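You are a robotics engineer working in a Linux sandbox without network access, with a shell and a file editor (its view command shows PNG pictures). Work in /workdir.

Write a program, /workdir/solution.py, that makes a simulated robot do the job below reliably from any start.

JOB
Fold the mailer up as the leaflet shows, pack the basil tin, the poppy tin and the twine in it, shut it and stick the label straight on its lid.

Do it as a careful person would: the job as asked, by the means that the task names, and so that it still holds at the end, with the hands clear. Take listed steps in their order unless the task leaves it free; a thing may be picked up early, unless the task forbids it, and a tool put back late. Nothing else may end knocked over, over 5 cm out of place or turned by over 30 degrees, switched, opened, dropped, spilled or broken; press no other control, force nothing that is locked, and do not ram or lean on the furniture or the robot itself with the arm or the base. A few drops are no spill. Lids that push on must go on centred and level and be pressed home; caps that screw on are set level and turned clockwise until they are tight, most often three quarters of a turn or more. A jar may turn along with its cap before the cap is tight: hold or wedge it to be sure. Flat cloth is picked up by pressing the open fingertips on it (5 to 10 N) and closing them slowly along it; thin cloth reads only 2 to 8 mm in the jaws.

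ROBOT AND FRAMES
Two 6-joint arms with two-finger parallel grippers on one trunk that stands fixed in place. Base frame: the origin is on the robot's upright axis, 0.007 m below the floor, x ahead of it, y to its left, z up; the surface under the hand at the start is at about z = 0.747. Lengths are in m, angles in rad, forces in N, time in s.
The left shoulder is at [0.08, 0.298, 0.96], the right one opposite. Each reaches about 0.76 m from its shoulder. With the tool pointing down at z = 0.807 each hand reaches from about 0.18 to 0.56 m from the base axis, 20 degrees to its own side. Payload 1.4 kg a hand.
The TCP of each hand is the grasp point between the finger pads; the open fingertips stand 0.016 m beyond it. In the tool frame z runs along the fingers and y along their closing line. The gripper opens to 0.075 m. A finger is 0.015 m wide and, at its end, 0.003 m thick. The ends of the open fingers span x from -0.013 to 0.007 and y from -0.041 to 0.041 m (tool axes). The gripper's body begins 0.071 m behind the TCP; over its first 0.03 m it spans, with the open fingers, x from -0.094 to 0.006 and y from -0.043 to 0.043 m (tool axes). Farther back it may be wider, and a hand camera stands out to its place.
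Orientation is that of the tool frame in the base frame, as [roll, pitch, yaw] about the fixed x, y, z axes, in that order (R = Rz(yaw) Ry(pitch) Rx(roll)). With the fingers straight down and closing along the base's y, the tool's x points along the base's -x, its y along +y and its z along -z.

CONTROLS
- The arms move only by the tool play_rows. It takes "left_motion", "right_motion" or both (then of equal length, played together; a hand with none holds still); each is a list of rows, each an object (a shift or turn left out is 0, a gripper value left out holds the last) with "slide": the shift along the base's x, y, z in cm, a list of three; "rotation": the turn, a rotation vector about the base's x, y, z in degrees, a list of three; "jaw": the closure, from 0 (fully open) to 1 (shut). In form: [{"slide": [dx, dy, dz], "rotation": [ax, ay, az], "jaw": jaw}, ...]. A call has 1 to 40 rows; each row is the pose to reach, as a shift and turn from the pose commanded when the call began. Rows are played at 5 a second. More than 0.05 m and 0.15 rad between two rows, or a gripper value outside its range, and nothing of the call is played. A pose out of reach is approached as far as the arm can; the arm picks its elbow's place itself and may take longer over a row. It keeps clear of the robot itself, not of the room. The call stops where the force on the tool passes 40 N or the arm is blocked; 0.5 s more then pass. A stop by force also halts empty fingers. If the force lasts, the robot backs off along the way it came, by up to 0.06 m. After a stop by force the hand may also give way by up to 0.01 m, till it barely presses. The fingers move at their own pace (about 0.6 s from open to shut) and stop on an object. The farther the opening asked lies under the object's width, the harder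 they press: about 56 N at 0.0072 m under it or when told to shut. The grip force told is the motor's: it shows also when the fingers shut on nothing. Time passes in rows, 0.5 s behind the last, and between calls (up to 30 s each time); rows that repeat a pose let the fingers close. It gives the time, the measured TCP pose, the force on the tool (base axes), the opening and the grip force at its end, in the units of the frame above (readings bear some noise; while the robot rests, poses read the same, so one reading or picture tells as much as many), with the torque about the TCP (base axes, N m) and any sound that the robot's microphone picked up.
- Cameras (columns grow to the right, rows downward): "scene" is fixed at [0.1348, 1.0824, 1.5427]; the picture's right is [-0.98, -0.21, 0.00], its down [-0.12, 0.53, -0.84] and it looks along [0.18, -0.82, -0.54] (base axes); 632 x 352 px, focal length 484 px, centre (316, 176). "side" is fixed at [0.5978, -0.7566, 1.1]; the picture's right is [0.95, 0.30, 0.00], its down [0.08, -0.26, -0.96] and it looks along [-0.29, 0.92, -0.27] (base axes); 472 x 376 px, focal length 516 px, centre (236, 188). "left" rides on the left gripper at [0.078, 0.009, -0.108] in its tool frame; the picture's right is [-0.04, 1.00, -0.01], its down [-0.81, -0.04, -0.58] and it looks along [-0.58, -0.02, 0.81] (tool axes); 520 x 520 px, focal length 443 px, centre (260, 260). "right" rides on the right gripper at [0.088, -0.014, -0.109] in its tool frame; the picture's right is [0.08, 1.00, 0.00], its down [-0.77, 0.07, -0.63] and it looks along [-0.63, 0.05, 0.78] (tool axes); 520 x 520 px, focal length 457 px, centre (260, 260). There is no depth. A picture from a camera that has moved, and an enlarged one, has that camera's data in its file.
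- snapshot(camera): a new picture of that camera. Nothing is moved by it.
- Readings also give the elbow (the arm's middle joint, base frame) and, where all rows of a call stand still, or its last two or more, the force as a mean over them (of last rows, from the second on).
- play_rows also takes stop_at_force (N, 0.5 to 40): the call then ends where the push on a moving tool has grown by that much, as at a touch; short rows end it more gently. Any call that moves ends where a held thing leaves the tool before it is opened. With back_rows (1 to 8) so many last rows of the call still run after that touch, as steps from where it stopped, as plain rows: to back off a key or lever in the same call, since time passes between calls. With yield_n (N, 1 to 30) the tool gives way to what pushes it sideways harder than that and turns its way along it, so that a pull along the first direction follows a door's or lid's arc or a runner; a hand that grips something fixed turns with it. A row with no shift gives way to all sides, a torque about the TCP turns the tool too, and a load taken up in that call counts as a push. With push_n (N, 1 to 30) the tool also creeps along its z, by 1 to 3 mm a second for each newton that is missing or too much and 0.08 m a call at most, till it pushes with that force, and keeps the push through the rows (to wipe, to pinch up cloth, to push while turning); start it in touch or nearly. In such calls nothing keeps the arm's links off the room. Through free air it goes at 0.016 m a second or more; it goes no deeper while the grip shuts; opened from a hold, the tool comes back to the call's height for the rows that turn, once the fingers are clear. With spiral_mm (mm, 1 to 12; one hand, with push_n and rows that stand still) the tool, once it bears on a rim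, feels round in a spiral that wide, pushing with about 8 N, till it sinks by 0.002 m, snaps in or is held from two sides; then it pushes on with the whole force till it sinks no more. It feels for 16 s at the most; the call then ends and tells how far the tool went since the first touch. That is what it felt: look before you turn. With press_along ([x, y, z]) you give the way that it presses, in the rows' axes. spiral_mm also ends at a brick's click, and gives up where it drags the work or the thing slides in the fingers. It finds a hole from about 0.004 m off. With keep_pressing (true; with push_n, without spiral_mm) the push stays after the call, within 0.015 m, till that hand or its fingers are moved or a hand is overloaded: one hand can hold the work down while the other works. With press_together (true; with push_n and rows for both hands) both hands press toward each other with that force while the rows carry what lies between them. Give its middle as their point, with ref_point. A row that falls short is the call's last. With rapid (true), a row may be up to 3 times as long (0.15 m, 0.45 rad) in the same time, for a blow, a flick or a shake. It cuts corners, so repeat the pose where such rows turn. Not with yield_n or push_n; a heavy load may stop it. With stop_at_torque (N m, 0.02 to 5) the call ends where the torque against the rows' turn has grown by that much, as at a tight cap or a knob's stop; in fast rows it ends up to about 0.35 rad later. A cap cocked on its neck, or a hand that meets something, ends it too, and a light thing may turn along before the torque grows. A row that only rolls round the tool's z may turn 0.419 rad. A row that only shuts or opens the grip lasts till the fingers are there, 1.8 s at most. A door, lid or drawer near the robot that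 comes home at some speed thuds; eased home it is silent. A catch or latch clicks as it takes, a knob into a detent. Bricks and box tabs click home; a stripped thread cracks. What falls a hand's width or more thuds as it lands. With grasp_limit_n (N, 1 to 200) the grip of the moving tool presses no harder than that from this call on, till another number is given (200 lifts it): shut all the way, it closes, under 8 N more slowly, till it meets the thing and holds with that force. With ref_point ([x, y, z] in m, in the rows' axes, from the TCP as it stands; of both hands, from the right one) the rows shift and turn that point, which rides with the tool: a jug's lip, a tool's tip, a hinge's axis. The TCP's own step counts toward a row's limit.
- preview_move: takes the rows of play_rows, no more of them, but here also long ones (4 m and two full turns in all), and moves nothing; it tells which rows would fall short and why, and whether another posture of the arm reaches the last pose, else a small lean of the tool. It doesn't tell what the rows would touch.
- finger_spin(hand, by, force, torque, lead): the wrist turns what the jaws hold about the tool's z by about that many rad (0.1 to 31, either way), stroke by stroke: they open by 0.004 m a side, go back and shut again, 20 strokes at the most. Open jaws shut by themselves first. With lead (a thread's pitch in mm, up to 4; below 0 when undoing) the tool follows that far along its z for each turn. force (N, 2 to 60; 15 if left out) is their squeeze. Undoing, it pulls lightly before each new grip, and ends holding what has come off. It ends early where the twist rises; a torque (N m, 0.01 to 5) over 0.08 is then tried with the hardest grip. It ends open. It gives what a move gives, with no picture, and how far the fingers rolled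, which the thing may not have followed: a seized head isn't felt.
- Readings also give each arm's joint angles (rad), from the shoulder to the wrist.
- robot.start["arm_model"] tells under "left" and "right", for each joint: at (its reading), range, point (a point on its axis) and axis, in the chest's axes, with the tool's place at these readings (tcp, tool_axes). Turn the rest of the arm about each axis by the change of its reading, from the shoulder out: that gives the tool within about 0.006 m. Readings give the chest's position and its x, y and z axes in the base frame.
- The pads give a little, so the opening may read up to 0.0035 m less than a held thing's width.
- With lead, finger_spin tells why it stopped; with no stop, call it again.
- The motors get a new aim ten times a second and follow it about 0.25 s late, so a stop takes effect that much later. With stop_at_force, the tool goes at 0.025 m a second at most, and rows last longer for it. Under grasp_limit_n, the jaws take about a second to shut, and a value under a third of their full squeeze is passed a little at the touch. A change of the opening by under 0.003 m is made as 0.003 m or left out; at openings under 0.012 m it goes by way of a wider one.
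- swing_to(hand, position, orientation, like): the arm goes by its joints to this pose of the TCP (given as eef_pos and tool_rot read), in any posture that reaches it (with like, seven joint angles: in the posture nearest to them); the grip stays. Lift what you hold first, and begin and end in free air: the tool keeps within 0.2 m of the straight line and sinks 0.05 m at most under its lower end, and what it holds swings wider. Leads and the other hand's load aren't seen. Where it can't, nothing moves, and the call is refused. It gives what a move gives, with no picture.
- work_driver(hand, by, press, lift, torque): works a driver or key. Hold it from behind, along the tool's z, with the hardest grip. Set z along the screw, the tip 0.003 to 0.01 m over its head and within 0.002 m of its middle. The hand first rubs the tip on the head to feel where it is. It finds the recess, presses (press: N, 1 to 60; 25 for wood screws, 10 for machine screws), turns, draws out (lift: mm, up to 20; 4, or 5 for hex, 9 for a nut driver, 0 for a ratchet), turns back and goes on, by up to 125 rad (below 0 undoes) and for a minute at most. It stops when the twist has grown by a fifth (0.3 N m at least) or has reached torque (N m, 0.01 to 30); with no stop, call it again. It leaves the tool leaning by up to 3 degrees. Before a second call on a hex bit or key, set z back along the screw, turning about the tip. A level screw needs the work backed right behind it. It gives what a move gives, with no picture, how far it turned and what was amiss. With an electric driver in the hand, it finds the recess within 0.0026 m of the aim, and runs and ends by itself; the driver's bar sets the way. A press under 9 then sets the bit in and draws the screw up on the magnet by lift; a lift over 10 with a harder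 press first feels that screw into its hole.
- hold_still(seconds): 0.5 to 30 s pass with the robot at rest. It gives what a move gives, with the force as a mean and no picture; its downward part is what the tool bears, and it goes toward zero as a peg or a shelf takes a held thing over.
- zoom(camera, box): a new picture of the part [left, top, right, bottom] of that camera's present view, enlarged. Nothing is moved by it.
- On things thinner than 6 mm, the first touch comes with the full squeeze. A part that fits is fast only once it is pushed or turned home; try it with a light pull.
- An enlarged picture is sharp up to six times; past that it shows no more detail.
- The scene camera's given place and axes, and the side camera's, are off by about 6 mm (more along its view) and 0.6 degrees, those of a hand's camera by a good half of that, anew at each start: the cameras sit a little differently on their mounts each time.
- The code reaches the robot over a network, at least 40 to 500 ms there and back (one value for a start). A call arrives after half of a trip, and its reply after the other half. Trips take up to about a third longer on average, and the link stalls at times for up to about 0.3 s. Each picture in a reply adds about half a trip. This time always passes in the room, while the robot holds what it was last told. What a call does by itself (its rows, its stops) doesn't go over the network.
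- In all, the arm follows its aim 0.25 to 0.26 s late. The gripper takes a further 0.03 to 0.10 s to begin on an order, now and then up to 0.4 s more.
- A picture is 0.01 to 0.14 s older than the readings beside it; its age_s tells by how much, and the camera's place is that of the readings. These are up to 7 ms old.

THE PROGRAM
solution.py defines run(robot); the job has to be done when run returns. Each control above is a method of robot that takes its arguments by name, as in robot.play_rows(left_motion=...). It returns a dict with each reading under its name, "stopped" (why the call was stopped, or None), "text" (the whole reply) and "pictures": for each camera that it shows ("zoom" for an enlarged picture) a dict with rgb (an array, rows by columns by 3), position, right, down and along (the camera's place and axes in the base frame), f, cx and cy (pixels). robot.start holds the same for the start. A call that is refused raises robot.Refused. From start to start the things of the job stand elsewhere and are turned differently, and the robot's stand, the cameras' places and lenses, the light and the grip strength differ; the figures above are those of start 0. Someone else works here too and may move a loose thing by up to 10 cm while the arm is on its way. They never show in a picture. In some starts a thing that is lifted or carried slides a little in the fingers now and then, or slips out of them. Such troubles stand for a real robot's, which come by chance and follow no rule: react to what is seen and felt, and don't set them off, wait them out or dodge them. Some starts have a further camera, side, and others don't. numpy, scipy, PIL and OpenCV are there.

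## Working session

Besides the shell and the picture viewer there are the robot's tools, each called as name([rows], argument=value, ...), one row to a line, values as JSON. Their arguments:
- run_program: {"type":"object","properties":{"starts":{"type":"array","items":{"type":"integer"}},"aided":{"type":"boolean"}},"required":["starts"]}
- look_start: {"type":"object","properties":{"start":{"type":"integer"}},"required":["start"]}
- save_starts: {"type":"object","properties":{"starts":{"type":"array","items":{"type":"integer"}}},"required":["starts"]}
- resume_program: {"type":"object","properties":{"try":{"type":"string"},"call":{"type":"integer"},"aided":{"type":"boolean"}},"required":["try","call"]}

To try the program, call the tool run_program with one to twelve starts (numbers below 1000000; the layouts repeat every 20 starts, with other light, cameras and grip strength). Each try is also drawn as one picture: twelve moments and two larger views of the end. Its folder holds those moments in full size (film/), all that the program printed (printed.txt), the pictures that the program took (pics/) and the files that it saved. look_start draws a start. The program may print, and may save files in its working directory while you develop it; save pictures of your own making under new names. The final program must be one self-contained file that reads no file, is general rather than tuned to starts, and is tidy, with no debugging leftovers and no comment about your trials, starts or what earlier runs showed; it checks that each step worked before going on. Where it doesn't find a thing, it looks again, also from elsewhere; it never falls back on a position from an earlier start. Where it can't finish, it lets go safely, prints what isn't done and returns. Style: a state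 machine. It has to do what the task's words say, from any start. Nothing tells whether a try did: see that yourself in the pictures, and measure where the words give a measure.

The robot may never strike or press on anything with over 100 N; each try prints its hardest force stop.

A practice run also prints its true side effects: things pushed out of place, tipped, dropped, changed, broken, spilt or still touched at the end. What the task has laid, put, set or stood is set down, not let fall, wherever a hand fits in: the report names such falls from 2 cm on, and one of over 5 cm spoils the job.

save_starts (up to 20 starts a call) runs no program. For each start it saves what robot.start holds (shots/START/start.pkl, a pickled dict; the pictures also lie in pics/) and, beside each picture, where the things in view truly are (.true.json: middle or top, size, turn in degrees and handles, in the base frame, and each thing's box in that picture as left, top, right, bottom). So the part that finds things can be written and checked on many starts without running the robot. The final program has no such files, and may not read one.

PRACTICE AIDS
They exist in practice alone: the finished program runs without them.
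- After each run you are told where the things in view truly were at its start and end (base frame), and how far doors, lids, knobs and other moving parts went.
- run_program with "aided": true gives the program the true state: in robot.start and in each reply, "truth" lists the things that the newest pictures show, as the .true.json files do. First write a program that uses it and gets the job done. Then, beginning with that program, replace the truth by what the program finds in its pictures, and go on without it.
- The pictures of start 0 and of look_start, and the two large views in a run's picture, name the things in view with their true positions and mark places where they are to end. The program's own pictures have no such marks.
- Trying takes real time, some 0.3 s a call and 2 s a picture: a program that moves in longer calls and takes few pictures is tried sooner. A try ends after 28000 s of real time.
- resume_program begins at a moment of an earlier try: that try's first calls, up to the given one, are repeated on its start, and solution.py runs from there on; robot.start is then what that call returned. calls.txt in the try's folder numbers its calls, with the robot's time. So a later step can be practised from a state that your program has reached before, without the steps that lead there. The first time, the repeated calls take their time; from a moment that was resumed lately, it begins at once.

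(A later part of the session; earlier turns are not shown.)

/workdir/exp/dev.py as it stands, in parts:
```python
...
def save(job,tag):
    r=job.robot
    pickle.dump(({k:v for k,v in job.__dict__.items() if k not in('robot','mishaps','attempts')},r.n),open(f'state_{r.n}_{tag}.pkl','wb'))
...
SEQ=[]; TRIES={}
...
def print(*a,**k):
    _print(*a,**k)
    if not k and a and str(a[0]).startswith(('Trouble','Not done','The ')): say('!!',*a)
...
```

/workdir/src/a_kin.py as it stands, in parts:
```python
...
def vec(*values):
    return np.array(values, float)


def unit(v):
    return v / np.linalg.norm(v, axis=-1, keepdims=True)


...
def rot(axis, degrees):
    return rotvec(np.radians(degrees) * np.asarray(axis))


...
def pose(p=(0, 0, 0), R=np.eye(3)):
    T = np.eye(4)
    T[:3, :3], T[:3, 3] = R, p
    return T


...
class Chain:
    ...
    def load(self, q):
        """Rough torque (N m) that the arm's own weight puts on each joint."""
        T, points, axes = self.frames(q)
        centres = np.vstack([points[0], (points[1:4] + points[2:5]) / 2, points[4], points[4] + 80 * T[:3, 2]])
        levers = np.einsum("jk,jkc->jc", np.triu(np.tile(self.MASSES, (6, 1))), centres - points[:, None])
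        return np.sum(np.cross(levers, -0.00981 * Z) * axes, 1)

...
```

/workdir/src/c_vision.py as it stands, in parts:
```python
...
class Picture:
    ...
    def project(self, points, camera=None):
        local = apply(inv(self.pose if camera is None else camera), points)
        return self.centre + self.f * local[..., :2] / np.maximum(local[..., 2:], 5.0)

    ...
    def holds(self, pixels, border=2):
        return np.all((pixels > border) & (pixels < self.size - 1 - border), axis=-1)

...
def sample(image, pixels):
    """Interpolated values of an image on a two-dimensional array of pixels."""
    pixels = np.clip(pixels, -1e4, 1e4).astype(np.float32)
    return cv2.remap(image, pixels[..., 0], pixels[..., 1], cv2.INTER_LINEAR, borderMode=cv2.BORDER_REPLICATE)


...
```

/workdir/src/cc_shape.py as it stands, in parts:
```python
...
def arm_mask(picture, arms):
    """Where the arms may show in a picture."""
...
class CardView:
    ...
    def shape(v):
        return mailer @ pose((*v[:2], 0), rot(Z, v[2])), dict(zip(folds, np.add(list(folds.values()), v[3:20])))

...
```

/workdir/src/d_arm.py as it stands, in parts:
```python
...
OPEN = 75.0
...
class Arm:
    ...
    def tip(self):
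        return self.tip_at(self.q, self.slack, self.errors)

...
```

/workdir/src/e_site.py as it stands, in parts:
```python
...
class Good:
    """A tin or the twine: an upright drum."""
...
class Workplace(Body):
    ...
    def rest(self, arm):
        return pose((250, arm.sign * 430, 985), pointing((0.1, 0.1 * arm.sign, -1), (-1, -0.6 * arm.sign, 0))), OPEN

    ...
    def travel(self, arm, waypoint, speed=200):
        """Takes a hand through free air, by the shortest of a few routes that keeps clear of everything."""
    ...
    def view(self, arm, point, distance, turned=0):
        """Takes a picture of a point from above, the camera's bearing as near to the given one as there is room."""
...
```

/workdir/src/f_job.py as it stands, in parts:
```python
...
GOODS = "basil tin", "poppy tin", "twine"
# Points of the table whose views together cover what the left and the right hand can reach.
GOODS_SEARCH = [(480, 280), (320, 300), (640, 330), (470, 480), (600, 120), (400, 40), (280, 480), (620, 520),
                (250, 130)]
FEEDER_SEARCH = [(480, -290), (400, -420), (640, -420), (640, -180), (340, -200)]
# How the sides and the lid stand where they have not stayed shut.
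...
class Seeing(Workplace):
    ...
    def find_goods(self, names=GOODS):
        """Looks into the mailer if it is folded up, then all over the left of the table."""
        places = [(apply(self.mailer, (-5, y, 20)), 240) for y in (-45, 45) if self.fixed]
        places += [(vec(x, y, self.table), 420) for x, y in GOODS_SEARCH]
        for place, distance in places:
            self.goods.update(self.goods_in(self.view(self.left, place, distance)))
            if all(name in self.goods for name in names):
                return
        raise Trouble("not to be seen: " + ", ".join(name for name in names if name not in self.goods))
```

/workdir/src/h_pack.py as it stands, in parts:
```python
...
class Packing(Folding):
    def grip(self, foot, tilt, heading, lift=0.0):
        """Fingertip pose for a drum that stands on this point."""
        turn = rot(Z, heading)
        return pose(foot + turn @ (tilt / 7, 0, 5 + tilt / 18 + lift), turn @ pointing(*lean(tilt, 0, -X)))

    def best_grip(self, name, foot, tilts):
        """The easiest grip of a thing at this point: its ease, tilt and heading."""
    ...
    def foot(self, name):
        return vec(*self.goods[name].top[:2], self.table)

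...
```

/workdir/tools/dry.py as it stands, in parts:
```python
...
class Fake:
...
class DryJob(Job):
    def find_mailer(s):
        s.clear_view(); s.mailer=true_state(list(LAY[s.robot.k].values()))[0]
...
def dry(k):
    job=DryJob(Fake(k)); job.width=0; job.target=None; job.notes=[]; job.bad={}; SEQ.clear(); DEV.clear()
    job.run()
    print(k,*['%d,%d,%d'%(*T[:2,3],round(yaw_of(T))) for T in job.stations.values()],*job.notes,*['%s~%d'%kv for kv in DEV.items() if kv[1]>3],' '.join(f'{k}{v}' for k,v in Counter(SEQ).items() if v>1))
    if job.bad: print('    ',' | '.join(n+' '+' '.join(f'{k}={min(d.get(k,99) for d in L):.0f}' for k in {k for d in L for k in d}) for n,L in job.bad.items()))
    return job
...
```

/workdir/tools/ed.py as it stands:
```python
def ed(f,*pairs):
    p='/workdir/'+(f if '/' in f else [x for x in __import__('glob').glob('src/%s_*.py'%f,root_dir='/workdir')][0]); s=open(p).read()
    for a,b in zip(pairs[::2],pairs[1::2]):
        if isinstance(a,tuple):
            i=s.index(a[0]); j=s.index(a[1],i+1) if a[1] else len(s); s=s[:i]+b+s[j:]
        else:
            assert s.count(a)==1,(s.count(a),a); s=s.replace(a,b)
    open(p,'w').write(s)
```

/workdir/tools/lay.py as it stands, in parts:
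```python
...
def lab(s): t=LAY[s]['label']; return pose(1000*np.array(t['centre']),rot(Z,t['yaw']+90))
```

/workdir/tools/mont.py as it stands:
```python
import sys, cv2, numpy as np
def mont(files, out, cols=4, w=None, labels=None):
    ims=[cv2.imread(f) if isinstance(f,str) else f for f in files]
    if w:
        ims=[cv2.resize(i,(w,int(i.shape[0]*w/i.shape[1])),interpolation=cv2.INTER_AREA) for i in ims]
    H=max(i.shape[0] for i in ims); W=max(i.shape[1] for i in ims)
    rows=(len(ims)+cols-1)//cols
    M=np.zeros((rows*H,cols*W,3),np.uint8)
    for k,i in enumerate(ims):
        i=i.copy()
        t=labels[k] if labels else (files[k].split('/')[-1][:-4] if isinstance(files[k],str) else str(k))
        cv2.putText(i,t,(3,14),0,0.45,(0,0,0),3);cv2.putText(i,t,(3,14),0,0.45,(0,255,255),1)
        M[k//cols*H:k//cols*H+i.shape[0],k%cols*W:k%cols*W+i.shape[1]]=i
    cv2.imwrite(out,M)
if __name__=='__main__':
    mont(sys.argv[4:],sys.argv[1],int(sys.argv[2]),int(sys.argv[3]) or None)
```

View /workdir/v/a.png

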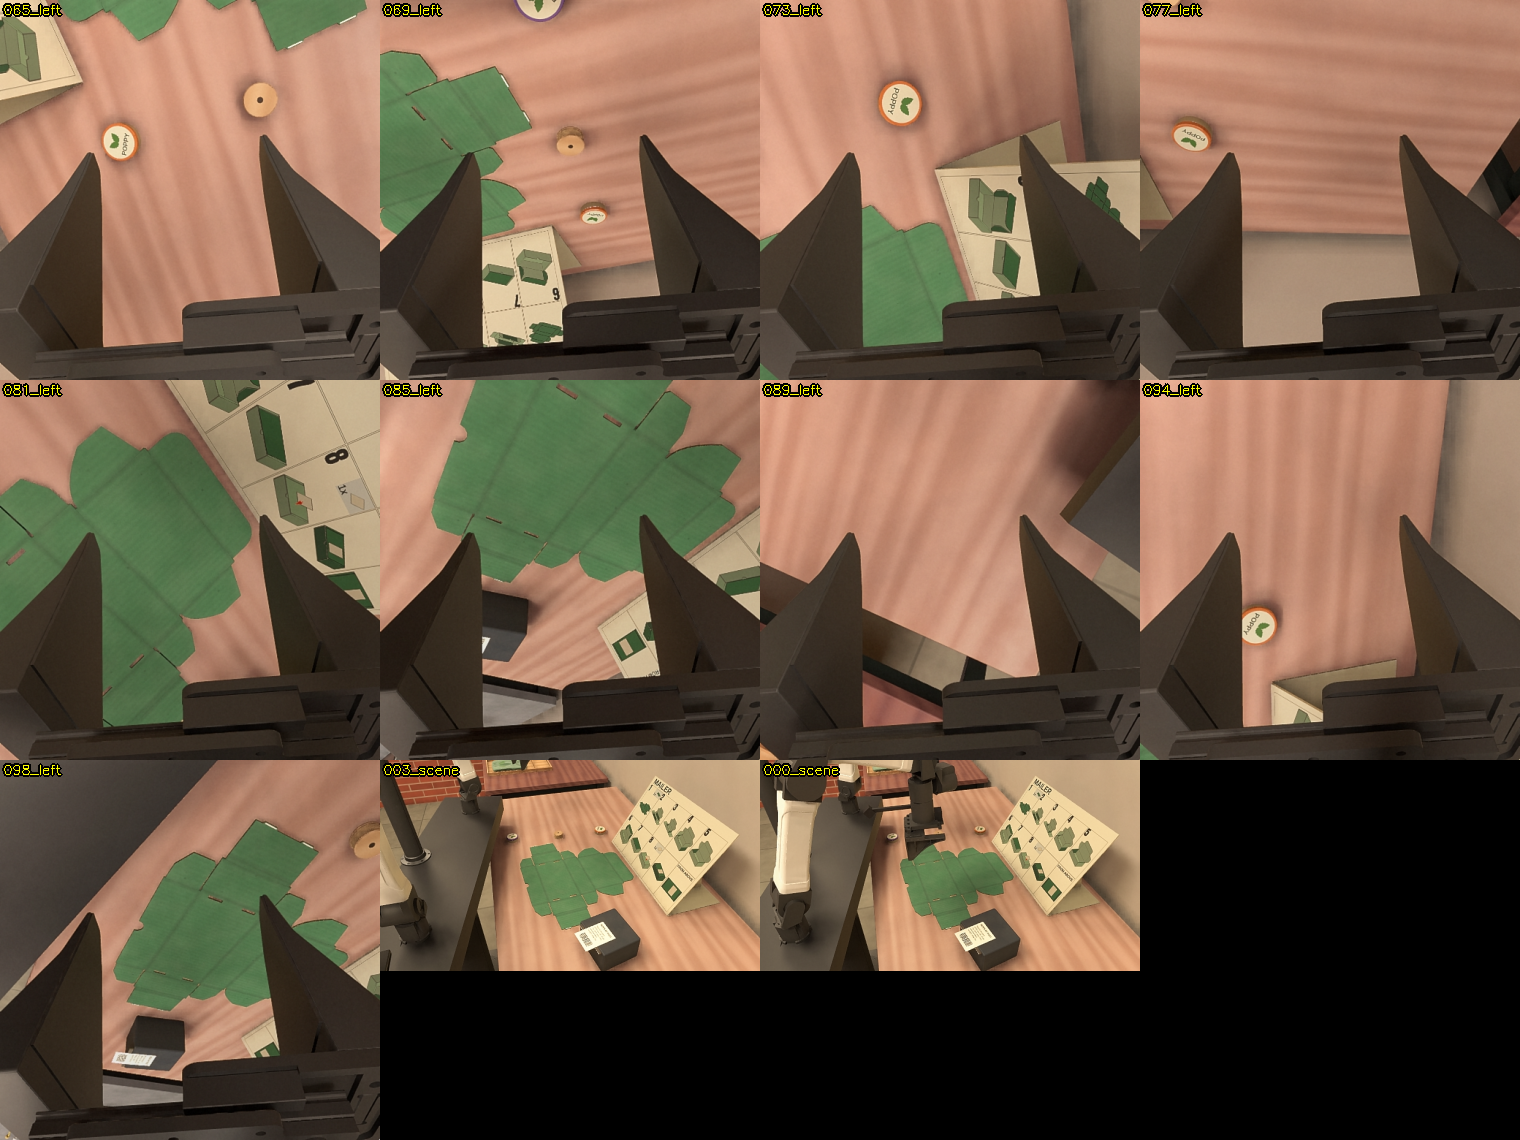

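```bash
cd /workdir; ls runs/084_start207/pics | grep png | tr '\n' ' ' | sed 's/.png//g' | cut -c700-; cd runs/084_start203/pics; python3 /workdir/tools/mont.py /workdir/v/b.png 4 380 566_left.png 575_left.png 578_left.png 595_left.png 600_left.png 603_left.png 656_left.png 745_left.png; sed -n 574,596p ../calls.txt | tr '\n' ';'
```

```text
 461_left 462_right 482_left 483_right 492_left 493_right 498_left 499_right 523_left 524_right 544_left 545_right 566_left 567_right 580_left 581_right 591_left 592_right 611_left 612_right 617_left 618_right 622_left 625_left 644_left 648_left 649_right 653_left 656_left 677_left 681_left 682_right 686_left 689_left 711_left 715_left 716_right 725_left 726_right 740_left 741_right 749_left 750_right 775_left 776_right 799_left 800_right 804_left 805_right 821_left 822_right 826_right 829_right 845_left 851_left 874_left 875_right 879_left 890_left 891_right 
574 1166.6 s hold_still;575 1166.7 s snapshot;576 1170.7 s play_rows;577 1172.0 s hold_still;578 1172.1 s snapshot;579 1173.7 s play_rows;580 1174.7 s play_rows;581 1175.9 s play_rows;582 1176.9 s play_rows;583 1177.9 s play_rows;584 1182.3 s play_rows;585 1183.6 s play_rows;586 1186.7 s play_rows;587 1189.7 s play_rows;588 1190.6 s play_rows;589 1191.7 s play_rows;590 1194.2 s play_rows;591 1195.3 s play_rows;592 1197.0 s play_rows;593 1199.0 s play_rows;594 1200.8 s play_rows;595 1206.1 s play_rows;596 1207.4 s hold_still;
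```

View /workdir/v/b.png

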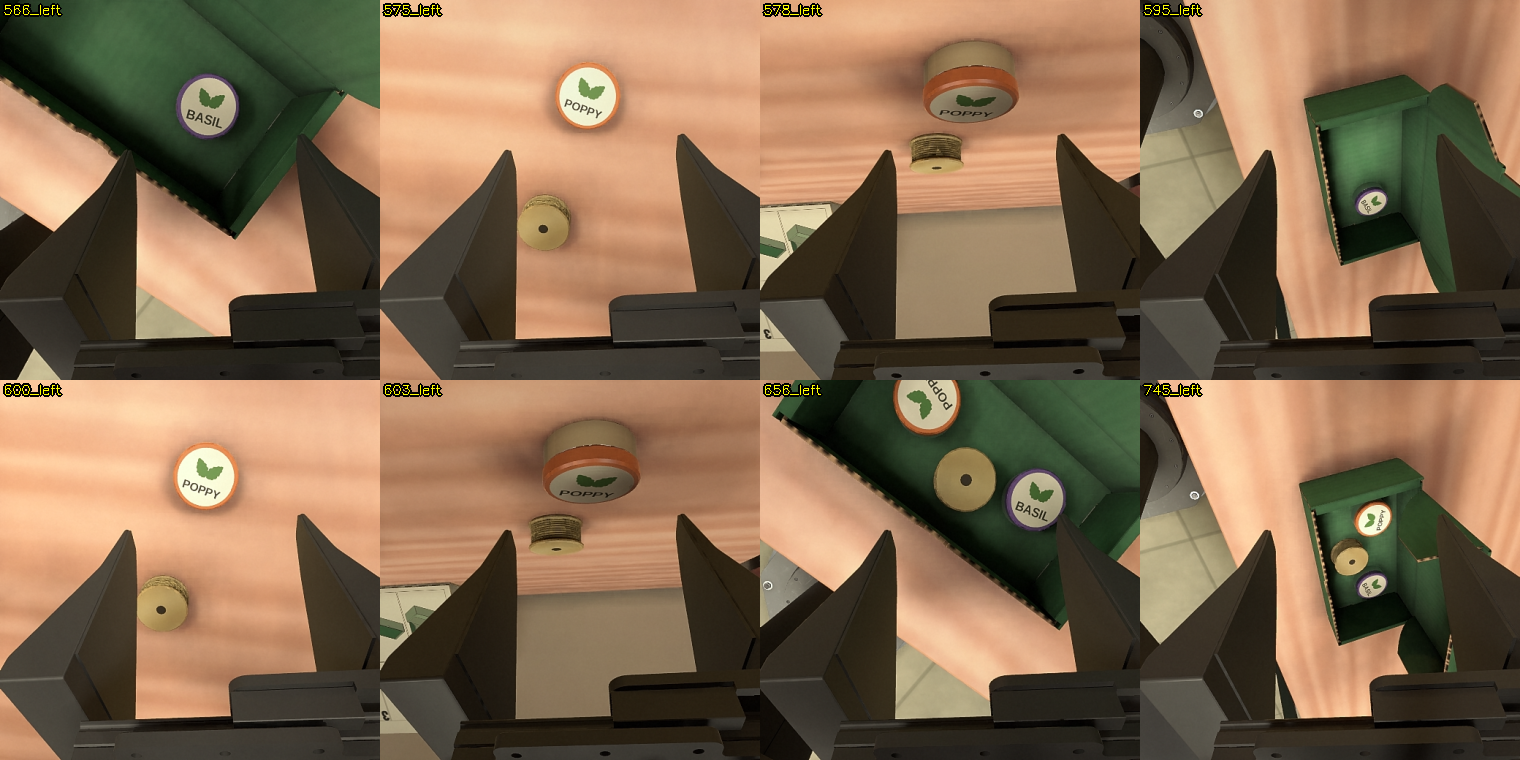

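```bash
cd /workdir; ls runs/084_start207/pics | grep png | tr '\n' ' ' | sed 's/.png//g' | cut -c480-720; cd runs/084_start207/pics; F=$(ls | grep png | awk -F_ '$1>=370 && $1<=500' | tail -16); echo $F; python3 /workdir/tools/mont.py /workdir/v/b.png 4 380 $F
```

```text
t 236_right 241_left 242_right 262_left 263_right 283_left 284_right 294_left 295_right 325_left 326_right 336_left 337_right 347_left 348_right 370_left 371_right 381_left 382_right 410_left 411_right 440_left 441_right 461_left 462_right 4
370_left.png 371_right.png 381_left.png 382_right.png 410_left.png 411_right.png 440_left.png 441_right.png 461_left.png 462_right.png 482_left.png 483_right.png 492_left.png 493_right.png 498_left.png 499_right.png
```

View /workdir/v/b.png

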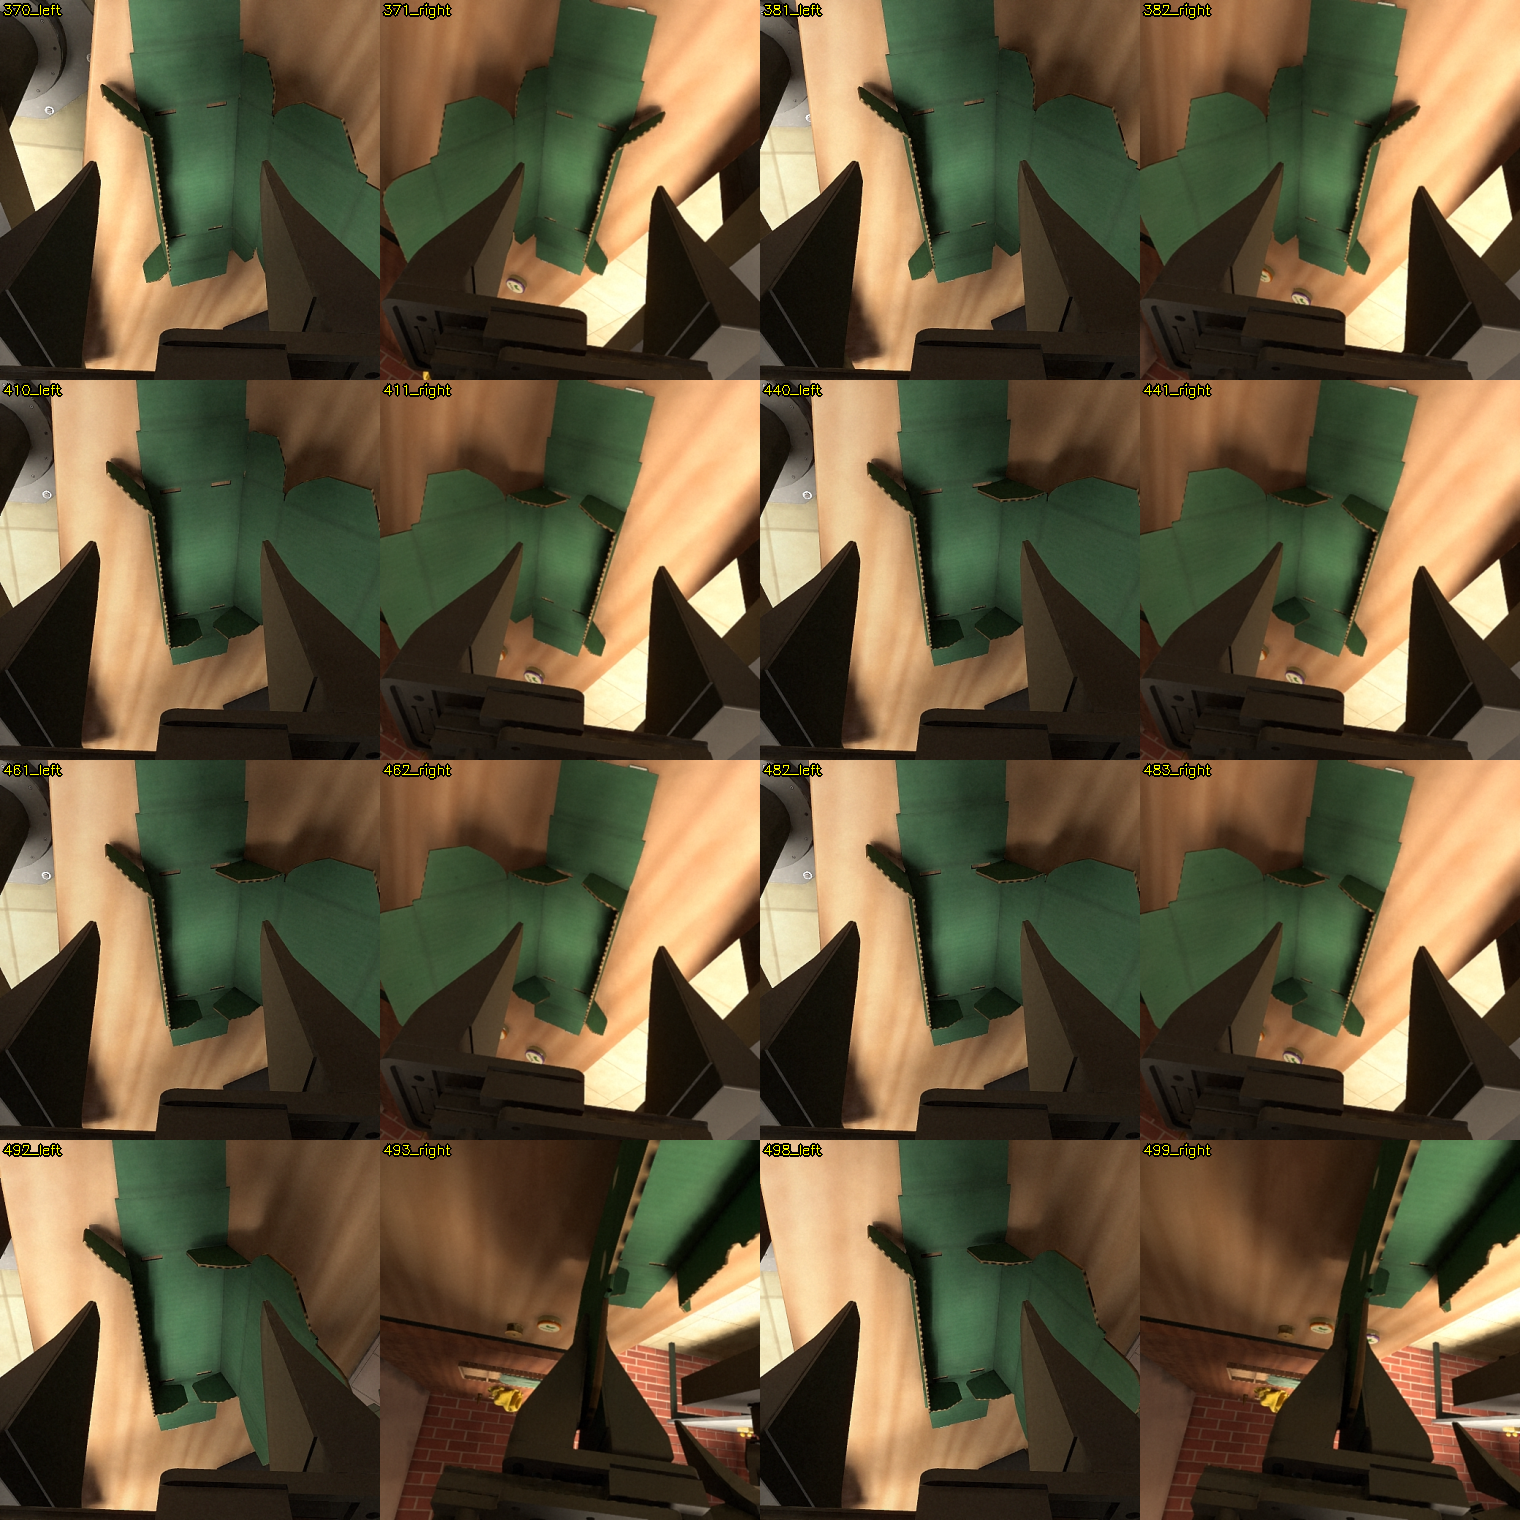

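```bash
cd /workdir; sed -n 60,100p tools/dry.py; cat tools/lay.py | head -30; cat tools/logs.py
```

```text
Arm.lead=lambda a,q,w,p:q; Arm.short=lambda a:0*Z
def dry(k):
    job=DryJob(Fake(k)); job.width=0; job.target=None; job.notes=[]; job.bad={}; SEQ.clear(); DEV.clear()
    job.run()
    print(k,*['%d,%d,%d'%(*T[:2,3],round(yaw_of(T))) for T in job.stations.values()],*job.notes,*['%s~%d'%kv for kv in DEV.items() if kv[1]>3],' '.join(f'{k}{v}' for k,v in Counter(SEQ).items() if v>1))
    if job.bad: print('    ',' | '.join(n+' '+' '.join(f'{k}={min(d.get(k,99) for d in L):.0f}' for k in {k for d in L for k in d}) for n,L in job.bad.items()))
    return job
if __name__=='__main__':
    for k in map(int,sys.argv[1:]): dry(k)
    pickle.dump(FOOT,open('/tmp/foot.pkl','wb'))
import json,glob
LAY={}
for s in range(20):
    o={}
    for f in glob.glob(f'/workdir/shots/{s}/pics/*.true.json'):
        for t in json.load(open(f))['things']: o[t['name']]=t
    LAY[s]=o
def lab(s): t=LAY[s]['label']; return pose(1000*np.array(t['centre']),rot(Z,t['yaw']+90))
exec(open('/workdir/tools/load.py').read()); exec(open('/workdir/exp/dev.py').read())
def logs(r,kind=None):
    f=open(f'/workdir/runs/{r}/log.pkl','rb')
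    while 1:
        try: e=pickle.load(f)
        except EOFError: return
        if kind in(None,e['kind']):
            for p in e['pictures']: p.rgb=cv2.imdecode(p.rgb,1)
            e['run']=r; yield e
def sheet(images,cols,w,path='/workdir/v/a.png',tags=None):
    ims=[cv2.resize(i,(w,int(i.shape[0]*w/i.shape[1])),interpolation=cv2.INTER_AREA) for i in images]; h=max(i.shape[0] for i in ims)
    out=np.zeros((-(-len(ims)//cols)*h,cols*w,3),np.uint8)
    for k,i in enumerate(ims):
        i=np.ascontiguousarray(i if i.ndim==3 else np.dstack([i]*3))
        if tags: cv2.putText(i,str(tags[k]),(2,12),0,.4,(255,255,0))
        out[k//cols*h:k//cols*h+i.shape[0],k%cols*w:k%cols*w+w]=i
    cv2.imwrite(path,out[...,::-1])
class R: Refused=KeyError
```

```bash
cd /workdir; cat > tools/cover.py <<'EOF'
import sys
exec(open('/workdir/tools/dry.py').read().split("if __name__")[0])
def mk(k):
    job=DryJob(Fake(k)); job.width=0; job.target=None; job.notes=[]; job.bad={}; job.step_name='FIND'; SEQ.append('FIND'); job.find_mailer(); job.feeder=lab(k)
    for a in job.arms: job.travel(a,job.rest(a))
    return job
def look(s,a):
    p=Picture(s.robot.start['pictures'][a.side]); p.pose=a.tip@a.mount; return p
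DryJob.look=look
XS,YS=range(195,740,25),range(640,-120,-25)
def seen(job,p):
    G=np.array([[(x,y,job.table+20) for y in YS] for x in XS],float); m=arm_mask(p,job.arms); ok=np.ones(G.shape[:2],bool)
    for d in range(0,360,60):
        u=p.project(G+rot(Z,d)@(25,0,0)); ok&=p.holds(u)&(sample(m,u)==0)
    r=G-p.pose[:3,3]; return ok&(-unit(r)[...,2]>0.6)&(np.linalg.norm(r,axis=2)<560)
if __name__=='__main__':
  for k in map(int,sys.argv[1:]):
    job=mk(k); first=np.full((len(XS),len(YS)),'.')
    for n,pl in enumerate(GOODS_SEARCH):
        p=job.view(job.left,vec(*pl[:2],job.table),*(pl[2:] or [420])); s=seen(job,p); first[s&(first=='.')]='%x'%n; print(n,pl,p.pose[:3,3].round(),p.pose[:3,2].round(2),s.sum())
    print('y from 640 to -110')
    for x,row in list(zip(XS,first))[::-1]: print(x,' '.join(row))
EOF
python3 tools/cover.py 10 3
```

```text
0 (480, 280) [ 416.  278. 1143.] [ 0.1 -0.3 -1. ] 191
1 (320, 300) [  86.  309. 1075.] [ 0.8 -0.  -0.7] 182
2 (640, 330) [ 493.  317. 1121.] [ 0.3 -0.2 -0.9] 134
3 (470, 480) [ 252.  394. 1075.] [ 0.7  0.3 -0.7] 162
4 (600, 120) [ 381.  203. 1075.] [ 0.7 -0.3 -0.7] 155
5 (400, 40) [ 219.  189. 1075.] [ 0.6 -0.5 -0.7] 167
6 (280, 480) [  93.  339. 1075.] [ 0.6  0.5 -0.7] 142
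7 (620, 520) [ 485.  461. 1121.] [ 0.4 -0.1 -0.9] 136
8 (250, 130) [  81.  293. 1075.] [ 0.6 -0.5 -0.7] 126
y from 640 to -110
720 7 7 7 7 7 . . . 2 2 2 0 0 0 0 0 0 0 0 0 0 0 4 4 2 4 4 4 . . .
695 7 7 7 7 7 7 7 7 2 2 2 0 0 0 0 0 0 0 0 0 2 2 2 2 2 4 4 . . . .
670 7 7 7 7 7 7 3 3 2 2 2 0 0 0 0 0 0 0 0 2 2 2 2 2 4 4 4 . . . .
645 7 7 7 3 3 3 3 3 2 2 2 0 0 0 0 0 0 0 2 2 2 2 2 2 4 4 . . . . .
620 7 3 3 3 3 3 3 3 2 2 0 0 0 0 0 0 0 2 2 2 2 2 2 2 4 4 . . . . .
595 . 7 3 3 3 3 3 3 2 2 0 0 0 0 0 0 2 2 2 2 2 2 2 2 4 4 . . . 4 4
570 . 7 3 3 3 3 3 3 2 2 0 0 0 0 0 0 2 2 2 2 2 2 2 4 4 4 4 4 4 4 4
545 . 7 7 3 3 3 3 3 2 2 0 0 0 0 0 0 0 4 4 4 4 4 4 4 4 4 4 4 4 4 4
520 . . 7 3 3 3 3 3 3 2 0 0 0 0 0 0 0 0 0 0 0 0 0 0 0 0 0 4 4 4 4
495 . . 7 7 3 3 3 3 3 2 0 0 0 0 0 0 0 0 0 0 0 0 0 0 0 0 4 4 4 4 5
470 . . . 7 3 3 3 3 3 2 0 0 0 0 0 0 0 0 0 0 0 0 0 0 0 0 4 4 5 5 5
445 3 3 . 3 1 1 3 3 3 3 0 0 0 0 0 0 0 0 0 0 0 0 0 0 0 0 4 5 5 5 5
420 3 3 3 1 1 1 1 3 3 3 0 0 0 0 0 0 0 0 0 0 0 0 0 0 0 0 0 5 5 5 .
395 3 3 3 1 1 1 1 3 3 3 0 0 0 0 0 0 0 0 0 0 0 0 0 0 0 0 5 5 5 . .
370 3 3 3 1 1 1 1 1 3 3 0 0 0 0 0 1 1 1 5 5 5 1 1 1 1 5 5 5 5 . .
345 3 3 3 3 1 1 1 1 1 1 0 0 0 0 0 1 1 1 1 5 1 1 1 1 1 5 5 5 5 . .
320 3 3 3 3 1 1 1 1 1 1 0 0 0 0 0 0 1 1 1 1 1 1 1 1 5 5 5 5 5 5 5
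295 . 3 . 6 6 1 1 1 1 0 0 0 0 0 0 0 0 1 1 1 1 1 1 5 5 5 5 5 5 5 5
270 . . . . 6 1 1 1 1 1 1 1 0 0 0 0 0 0 1 1 1 1 1 5 5 5 5 5 5 5 5
245 . . . . 6 6 1 1 1 1 1 1 1 1 1 1 0 0 1 1 1 1 8 8 5 5 5 5 5 5 5
220 6 6 6 6 6 6 1 1 1 1 1 1 1 1 1 1 1 1 1 1 1 1 8 8 8 5 5 5 5 5 .
195 6 6 6 6 6 6 6 6 6 6 6 . . 1 1 1 1 1 1 1 1 8 8 8 8 . 5 . . . .
0 (480, 280) [ 238.  301. 1080.] [ 0.8 -0.2 -0.6] 137
1 (320, 300) [  78.  310. 1080.] [ 0.8 -0.1 -0.6] 135
2 (640, 330) [ 491.  323. 1129.] [ 0.2 -0.3 -0.9] 118
3 (470, 480) [ 244.  391. 1080.] [ 0.8  0.2 -0.6] 132
4 (600, 120) [ 373.  206. 1080.] [ 0.7 -0.4 -0.6] 120
5 (400, 40) [ 213.  195. 1080.] [ 0.5 -0.6 -0.6] 118
6 (280, 480) [  86.  334. 1080.] [ 0.7  0.4 -0.6] 130
7 (620, 520) [ 481.  466. 1129.] [ 0.3 -0.2 -0.9] 116
8 (250, 130) [  76.  299. 1080.] [ 0.5 -0.6 -0.6] 87
y from 640 to -110
720 . . 7 7 7 . . . . 7 7 2 2 2 7 4 4 . . . 4 4 4 4 4 4 4 4 . . .
695 . . 7 7 7 7 7 7 7 7 7 2 2 2 2 2 2 2 2 2 2 2 2 2 2 4 4 . . . .
670 . . 7 7 7 7 7 3 7 7 2 2 0 0 0 0 2 2 2 2 2 2 2 2 2 4 4 . . . .
645 . . 7 7 3 3 3 3 3 7 2 2 0 0 0 0 0 0 0 0 2 2 2 2 2 4 . . . . .
620 . . 3 3 3 3 3 3 3 7 2 2 0 0 0 0 0 0 0 0 2 2 2 2 2 4 . . . . 4
595 . . 3 3 3 3 3 0 3 7 2 2 0 0 0 0 0 0 0 2 2 2 2 2 4 4 4 . 4 4 4
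570 . . 3 3 3 3 3 3 0 3 2 2 0 0 0 0 0 0 0 2 2 2 2 2 0 4 4 4 4 4 4
545 . . . 3 3 3 3 3 0 0 2 2 0 0 0 0 0 0 0 4 4 4 4 0 0 0 4 4 4 4 4
520 . . . 3 3 3 3 3 0 0 0 2 0 0 0 0 0 0 0 . 4 0 0 0 0 0 0 4 4 4 4
495 . . . 3 3 3 3 3 0 0 0 0 0 0 0 0 0 0 0 0 0 0 0 0 0 0 4 4 4 4 5
470 3 . . 3 3 3 3 3 0 0 0 0 0 0 0 0 0 0 0 0 0 0 0 0 0 4 4 4 5 5 5
445 3 3 3 3 3 3 1 3 3 0 0 0 0 0 0 0 0 0 0 0 0 0 0 0 5 4 4 5 5 5 5
420 3 3 3 3 3 3 1 3 3 3 3 1 0 0 0 0 0 0 0 0 0 0 0 1 5 5 5 5 5 5 .
395 . 3 3 3 3 3 3 1 . . 6 1 1 1 1 0 0 0 0 0 0 0 0 1 1 1 5 5 5 . .
370 6 6 3 6 6 6 6 1 1 6 6 1 1 1 1 1 1 1 8 0 0 0 1 1 1 1 5 5 5 . .
345 . 6 6 6 6 6 6 1 1 1 1 1 1 1 1 1 1 1 1 1 1 1 1 1 1 5 5 5 5 5 .
320 . . 6 6 6 6 6 1 1 1 1 1 1 1 1 1 1 1 1 1 1 1 1 1 5 5 5 5 5 5 5
295 . . . 6 6 6 6 6 1 1 1 1 1 1 1 1 1 1 1 1 1 1 1 8 5 5 5 5 5 5 5
270 . . . 6 6 6 6 6 6 1 1 1 1 1 1 1 1 1 1 1 1 1 1 8 8 5 5 5 5 5 5
245 6 . . 6 6 6 6 6 6 6 6 6 . 1 1 1 1 1 1 1 1 1 8 8 8 5 5 5 5 5 5
220 6 6 6 6 6 6 6 6 6 . . . . . . . . 1 1 1 1 8 8 8 8 . 5 5 5 . .
195 . 6 6 6 6 6 6 . . . . . . . . . . . . 8 8 8 8 8 8 . . . . . .
```

```bash
cd /workdir; cat > tools/cover2.py <<'EOF'
exec(open('/workdir/tools/cover.py').read().split("\nif __name__")[0])
job=mk(int(sys.argv[1])); job.mailer=pose((400,-80,job.mailer[2,3])); XS,YS=[195,215,240,280,340,450,600,660,710],range(600,-20,-60)
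print(' '*4,*['%9d'%y for y in YS])
for i,x in enumerate(XS):
    row=[]
    for j,y in enumerate(YS):
        job.goods={'twine':Good(vec(x,y,job.table+20),22)}; job.travel(job.left,job.rest(job.left))
        p=job.view(job.left,job.goods['twine'].top,230); e,t,h=job.best_grip('twine',job.foot('twine'),(20,35,45,5,-18))
        try: job.travel(job.left,(job.grip(job.foot('twine'),t,h,40),OPEN)); ok=''
        except Trouble: ok='!'
        row.append('%9s'%(('' if seen(job,p)[i,j] else 'X')+ok+'%d/%d/%d'%(e,t,h)))
    print(x,*row,flush=True)
EOF
export OMP_NUM_THREADS=1; python3 tools/cover2.py 10 > /tmp/a.txt & python3 tools/cover2.py 3 >/tmp/b.txt; wait; cat /tmp/a.txt /tmp/b.txt
```

```text
           600       540       480       420       360       300       240       180       120        60         0
195  X15/20/0  X15/20/0 X15/-18/0  X4/-18/0  X4/-18/0  X4/-18/0  X4/-18/0   4/-18/0   4/-18/0   4/-18/0   4/-18/0
215  X15/20/0  X15/20/0   X15/5/0 9/-18/-45 X7/-18/45 X7/-18/-45 X7/-18/-45  7/-18/45 X7/-18/-45 X7/-18/-45 X7/-18/45
240  X15/20/0  X15/20/0  X15/35/0 X14/-18/15 X14/-18/-15 X14/-18/-15 X14/-18/15 X14/-18/-15 14/-18/15 14/-18/15 14/-18/-15
280  X15/20/0  X15/20/0  X15/20/0 X15/-18/0 X15/-18/0 X15/-18/0 X15/-18/0 X15/-18/0 X15/-18/-30 X10/-18/-30   2/-18/0
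340  X15/20/0  X15/20/0  X15/20/0  X15/20/0  X15/20/0  X15/20/0  X15/20/0 X15/20/-30 X9/35/-30    X0/5/0    X0/5/0
450  X15/20/0  X15/20/0  X15/20/0  X15/20/0  X15/20/0  X15/20/0  X15/20/0 X15/20/30 X10/35/30     0/5/0    X0/5/0
600   15/35/0  X15/35/0  X15/35/0  X15/35/0  X15/35/0  X15/35/0  X15/35/0  X15/35/0  X15/35/0  X5/45/30  X0/45/15
660 X10/45/15  X10/45/0  X15/35/0  X15/35/0  X15/35/0  X15/35/0  X15/35/0  X15/35/0  X15/35/0  X10/45/0 X0/45/-15
710 !-40/20/0 !-40/20/0 X10/45/15  X10/45/0  X10/45/0  X10/45/0  X10/45/0  X10/45/0 X10/45/-15 !-40/20/0 !-40/20/0
           600       540       480       420       360       300       240       180       120        60         0
195  X15/20/0  X15/20/0 X15/-18/0  X7/-18/0  X7/-18/0  X7/-18/0  X7/-18/0  X7/-18/0   7/-18/0   7/-18/0   7/-18/0
215  X15/20/0  X15/20/0   X15/5/0 10/-18/-45 X10/-18/45 10/-18/45 X10/-18/-45 10/-18/45 X10/-18/-45 X10/-18/-45 X10/-18/45
240  X15/20/0  X15/20/0  X15/20/0 X15/-18/0 X15/-18/0 X15/-18/0 X15/-18/0 X15/-18/0  15/-18/0  15/-18/0  15/-18/0
280  X15/20/0  X15/20/0   X15/5/0 X15/-18/0 X15/-18/0 X15/-18/0 X15/-18/0 X15/-18/0 X15/-18/-30 X10/-18/-30   2/-18/0
340  X15/20/0  X15/20/0  X15/20/0  X15/20/0  X15/20/0  X15/20/0  X15/20/0 X15/20/-30 X9/35/-30    X0/5/0    X0/5/0
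450  X15/20/0  X15/20/0  X15/20/0  X15/20/0  X15/20/0  X15/20/0  X15/20/0 X15/20/30 X10/35/30     0/5/0    X0/5/0
600   15/35/0  X15/35/0  X15/35/0  X15/35/0  X15/35/0  X15/35/0  X15/35/0  X15/35/0  X15/35/0  X5/45/30  X0/45/15
660 X10/45/15  X10/45/0  X15/35/0  X15/35/0  X15/35/0  X15/35/0  X15/35/0  X15/35/0  X15/35/0  X10/45/0 X0/45/-15
710 !-40/20/0 !-40/20/0 X10/45/15  X10/45/0  X10/45/0  X10/45/0  X10/45/0  X10/45/0 X10/45/-15 !-40/20/0 !-40/20/0
```

```bash
cd /workdir; sed -i "s/230); e,t,h=/230); sn=seen(job,p)[i,j]; e,t,h=/; s/'' if seen(job,p)\[i,j\] else/'' if sn else/" tools/cover2.py; export OMP_NUM_THREADS=1; python3 tools/cover2.py 10 > /tmp/a.txt & python3 tools/cover2.py 3 >/tmp/b.txt; wait; cat /tmp/a.txt /tmp/b.txt | grep "X\|  600  "; python3 - <<'EOF'
import glob,json,numpy as np
P=set()
for f in glob.glob('/workdir/shots/*/pics/*.true.json'):
    for t in json.load(open(f))['things']:
        if t['name'] in('basil tin','poppy tin','twine'): P.add((int(f.split('/')[3])%20,int(f.split('/')[3]),t['name'][0],*[int(1000*v) for v in t['centre'][:2]]))
for l in (0,1,4,9): print([p[1:] for p in sorted(P) if p[0]==l])
EOF
```

```text
           600       540       480       420       360       300       240       180       120        60         0
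           600       540       480       420       360       300       240       180       120        60         0
[(0, 'b', 525, 293), (0, 'p', 252, 364), (0, 't', 325, 318), (20, 'b', 525, 293), (20, 'p', 252, 364), (20, 't', 325, 318)]
[(1, 'b', 491, 324), (1, 'p', 601, 297), (1, 't', 254, 337), (21, 'b', 491, 324), (21, 'p', 601, 297), (21, 't', 254, 337)]
[(4, 'b', 489, 293), (4, 'p', 461, 413), (4, 't', 321, 371), (24, 'b', 489, 293), (24, 'p', 461, 413), (24, 't', 321, 371), (1004, 'b', 489, 293), (1004, 'p', 461, 413), (1004, 't', 321, 371)]
[(9, 'b', 422, 430), (9, 'p', 454, 338), (9, 't', 303, 492), (29, 'b', 422, 430), (29, 'p', 454, 338), (29, 't', 303, 492), (1009, 'b', 422, 430), (1009, 'p', 454, 338), (1009, 't', 303, 492)]
```

```bash
cd /workdir; python3 - <<'EOF'
exec(open('tools/ed.py').read())
ed('f','''# Points of the table whose views together cover what the left and the right hand can reach.
GOODS_SEARCH = [(480, 280), (320, 300), (640, 330), (470, 480), (600, 120), (400, 40), (280, 480), (620, 520),
                (250, 130)]
''','''# Points of the table whose views together cover what the left and the right hand can reach.
GOODS_SEARCH = [(480, 280), (320, 300), (640, 330), (470, 480), (600, 120), (230, 300), (400, 40), (280, 480),
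                (620, 520), (260, 130), (230, 390), (230, 210), (700, 180), (400, 400), (600, -20)]
''','''        places += [(vec(x, y, self.table), 420) for x, y in GOODS_SEARCH]''','''        places += [(vec(x, y, self.table), 420 if x > 250 else 280) for x, y in GOODS_SEARCH]''')
EOF
cat > tools/cover3.py <<'EOF'
exec(open('/workdir/tools/cover.py').read().split("\nif __name")[0])
tot=0
for k in map(int,sys.argv[1:]):
    job=mk(k); s=0
    for x,y in GOODS_SEARCH: s=s+seen(job,job.view(job.left,vec(x,y,job.table),420 if x>250 else 280))
    tot=tot+(s==0)
    print(k,[int(s[np.abs(np.array(XS)-1000*t['centre'][0]).argmin(),np.abs(np.array(YS)-1000*t['centre'][1]).argmin()]) for n in GOODS for t in [LAY[k][n]]],end=' ')
np.save('/tmp/cov%s.npy'%sys.argv[1],tot)
EOF
export OMP_NUM_THREADS=1; python3 tools/cover3.py 0 1 2 3 4 5 6 7 8 9 & python3 tools/cover3.py 10 11 12 13 14 15 16 17 18 19; wait; python3 -c "
import numpy as np; t=np.load('/tmp/cov0.npy')+np.load('/tmp/cov10.npy'); print()
for x,r in list(zip(range(195,740,25),t))[::-1]: print(x,''.join('.' if v==0 else str(min(v,9)) for v in r))"
```

```text
10 [6, 4, 6] 11 [4, 5, 3] 12 [4, 4, 4] 13 [3, 2, 3] 14 [6, 4, 6] 15 [4, 6, 2] 16 [4, 4, 4] 17 [4, 7, 3] 18 [4, 6, 5] 19 [2, 4, 3] 0 [1, 3, 4] 1 [5, 4, 5] 2 [5, 3, 2] 3 [3, 3, 4] 4 [7, 5, 3] 5 [3, 2, 3] 6 [2, 3, 4] 7 [3, 3, 4] 8 [4, 5, 3] 9 [4, 5, 3] 
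720 42...99951..................999
695 42....3.....................397
670 52............................2
645 741...........................2
620 93............................1
595 95.............................
570 981............................
545 997............................
520 9981...........................
495 9993...........................
470 7994...........................
445 ..2............................
420 ..............................9
395 1............................59
370 ..................3..........99
345 9............................99
320 991...........................2
295 9992...........................
270 9998.........................13
245 9999.......................1467
220 .........................457899
195 1.........122111.........699999
```

```bash
cd /workdir; ./mk "GLANCE='SHUT lid 78|front ear (60|110)|right wing (45|90)'; TRIES={}"
```

```text
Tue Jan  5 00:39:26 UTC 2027
```

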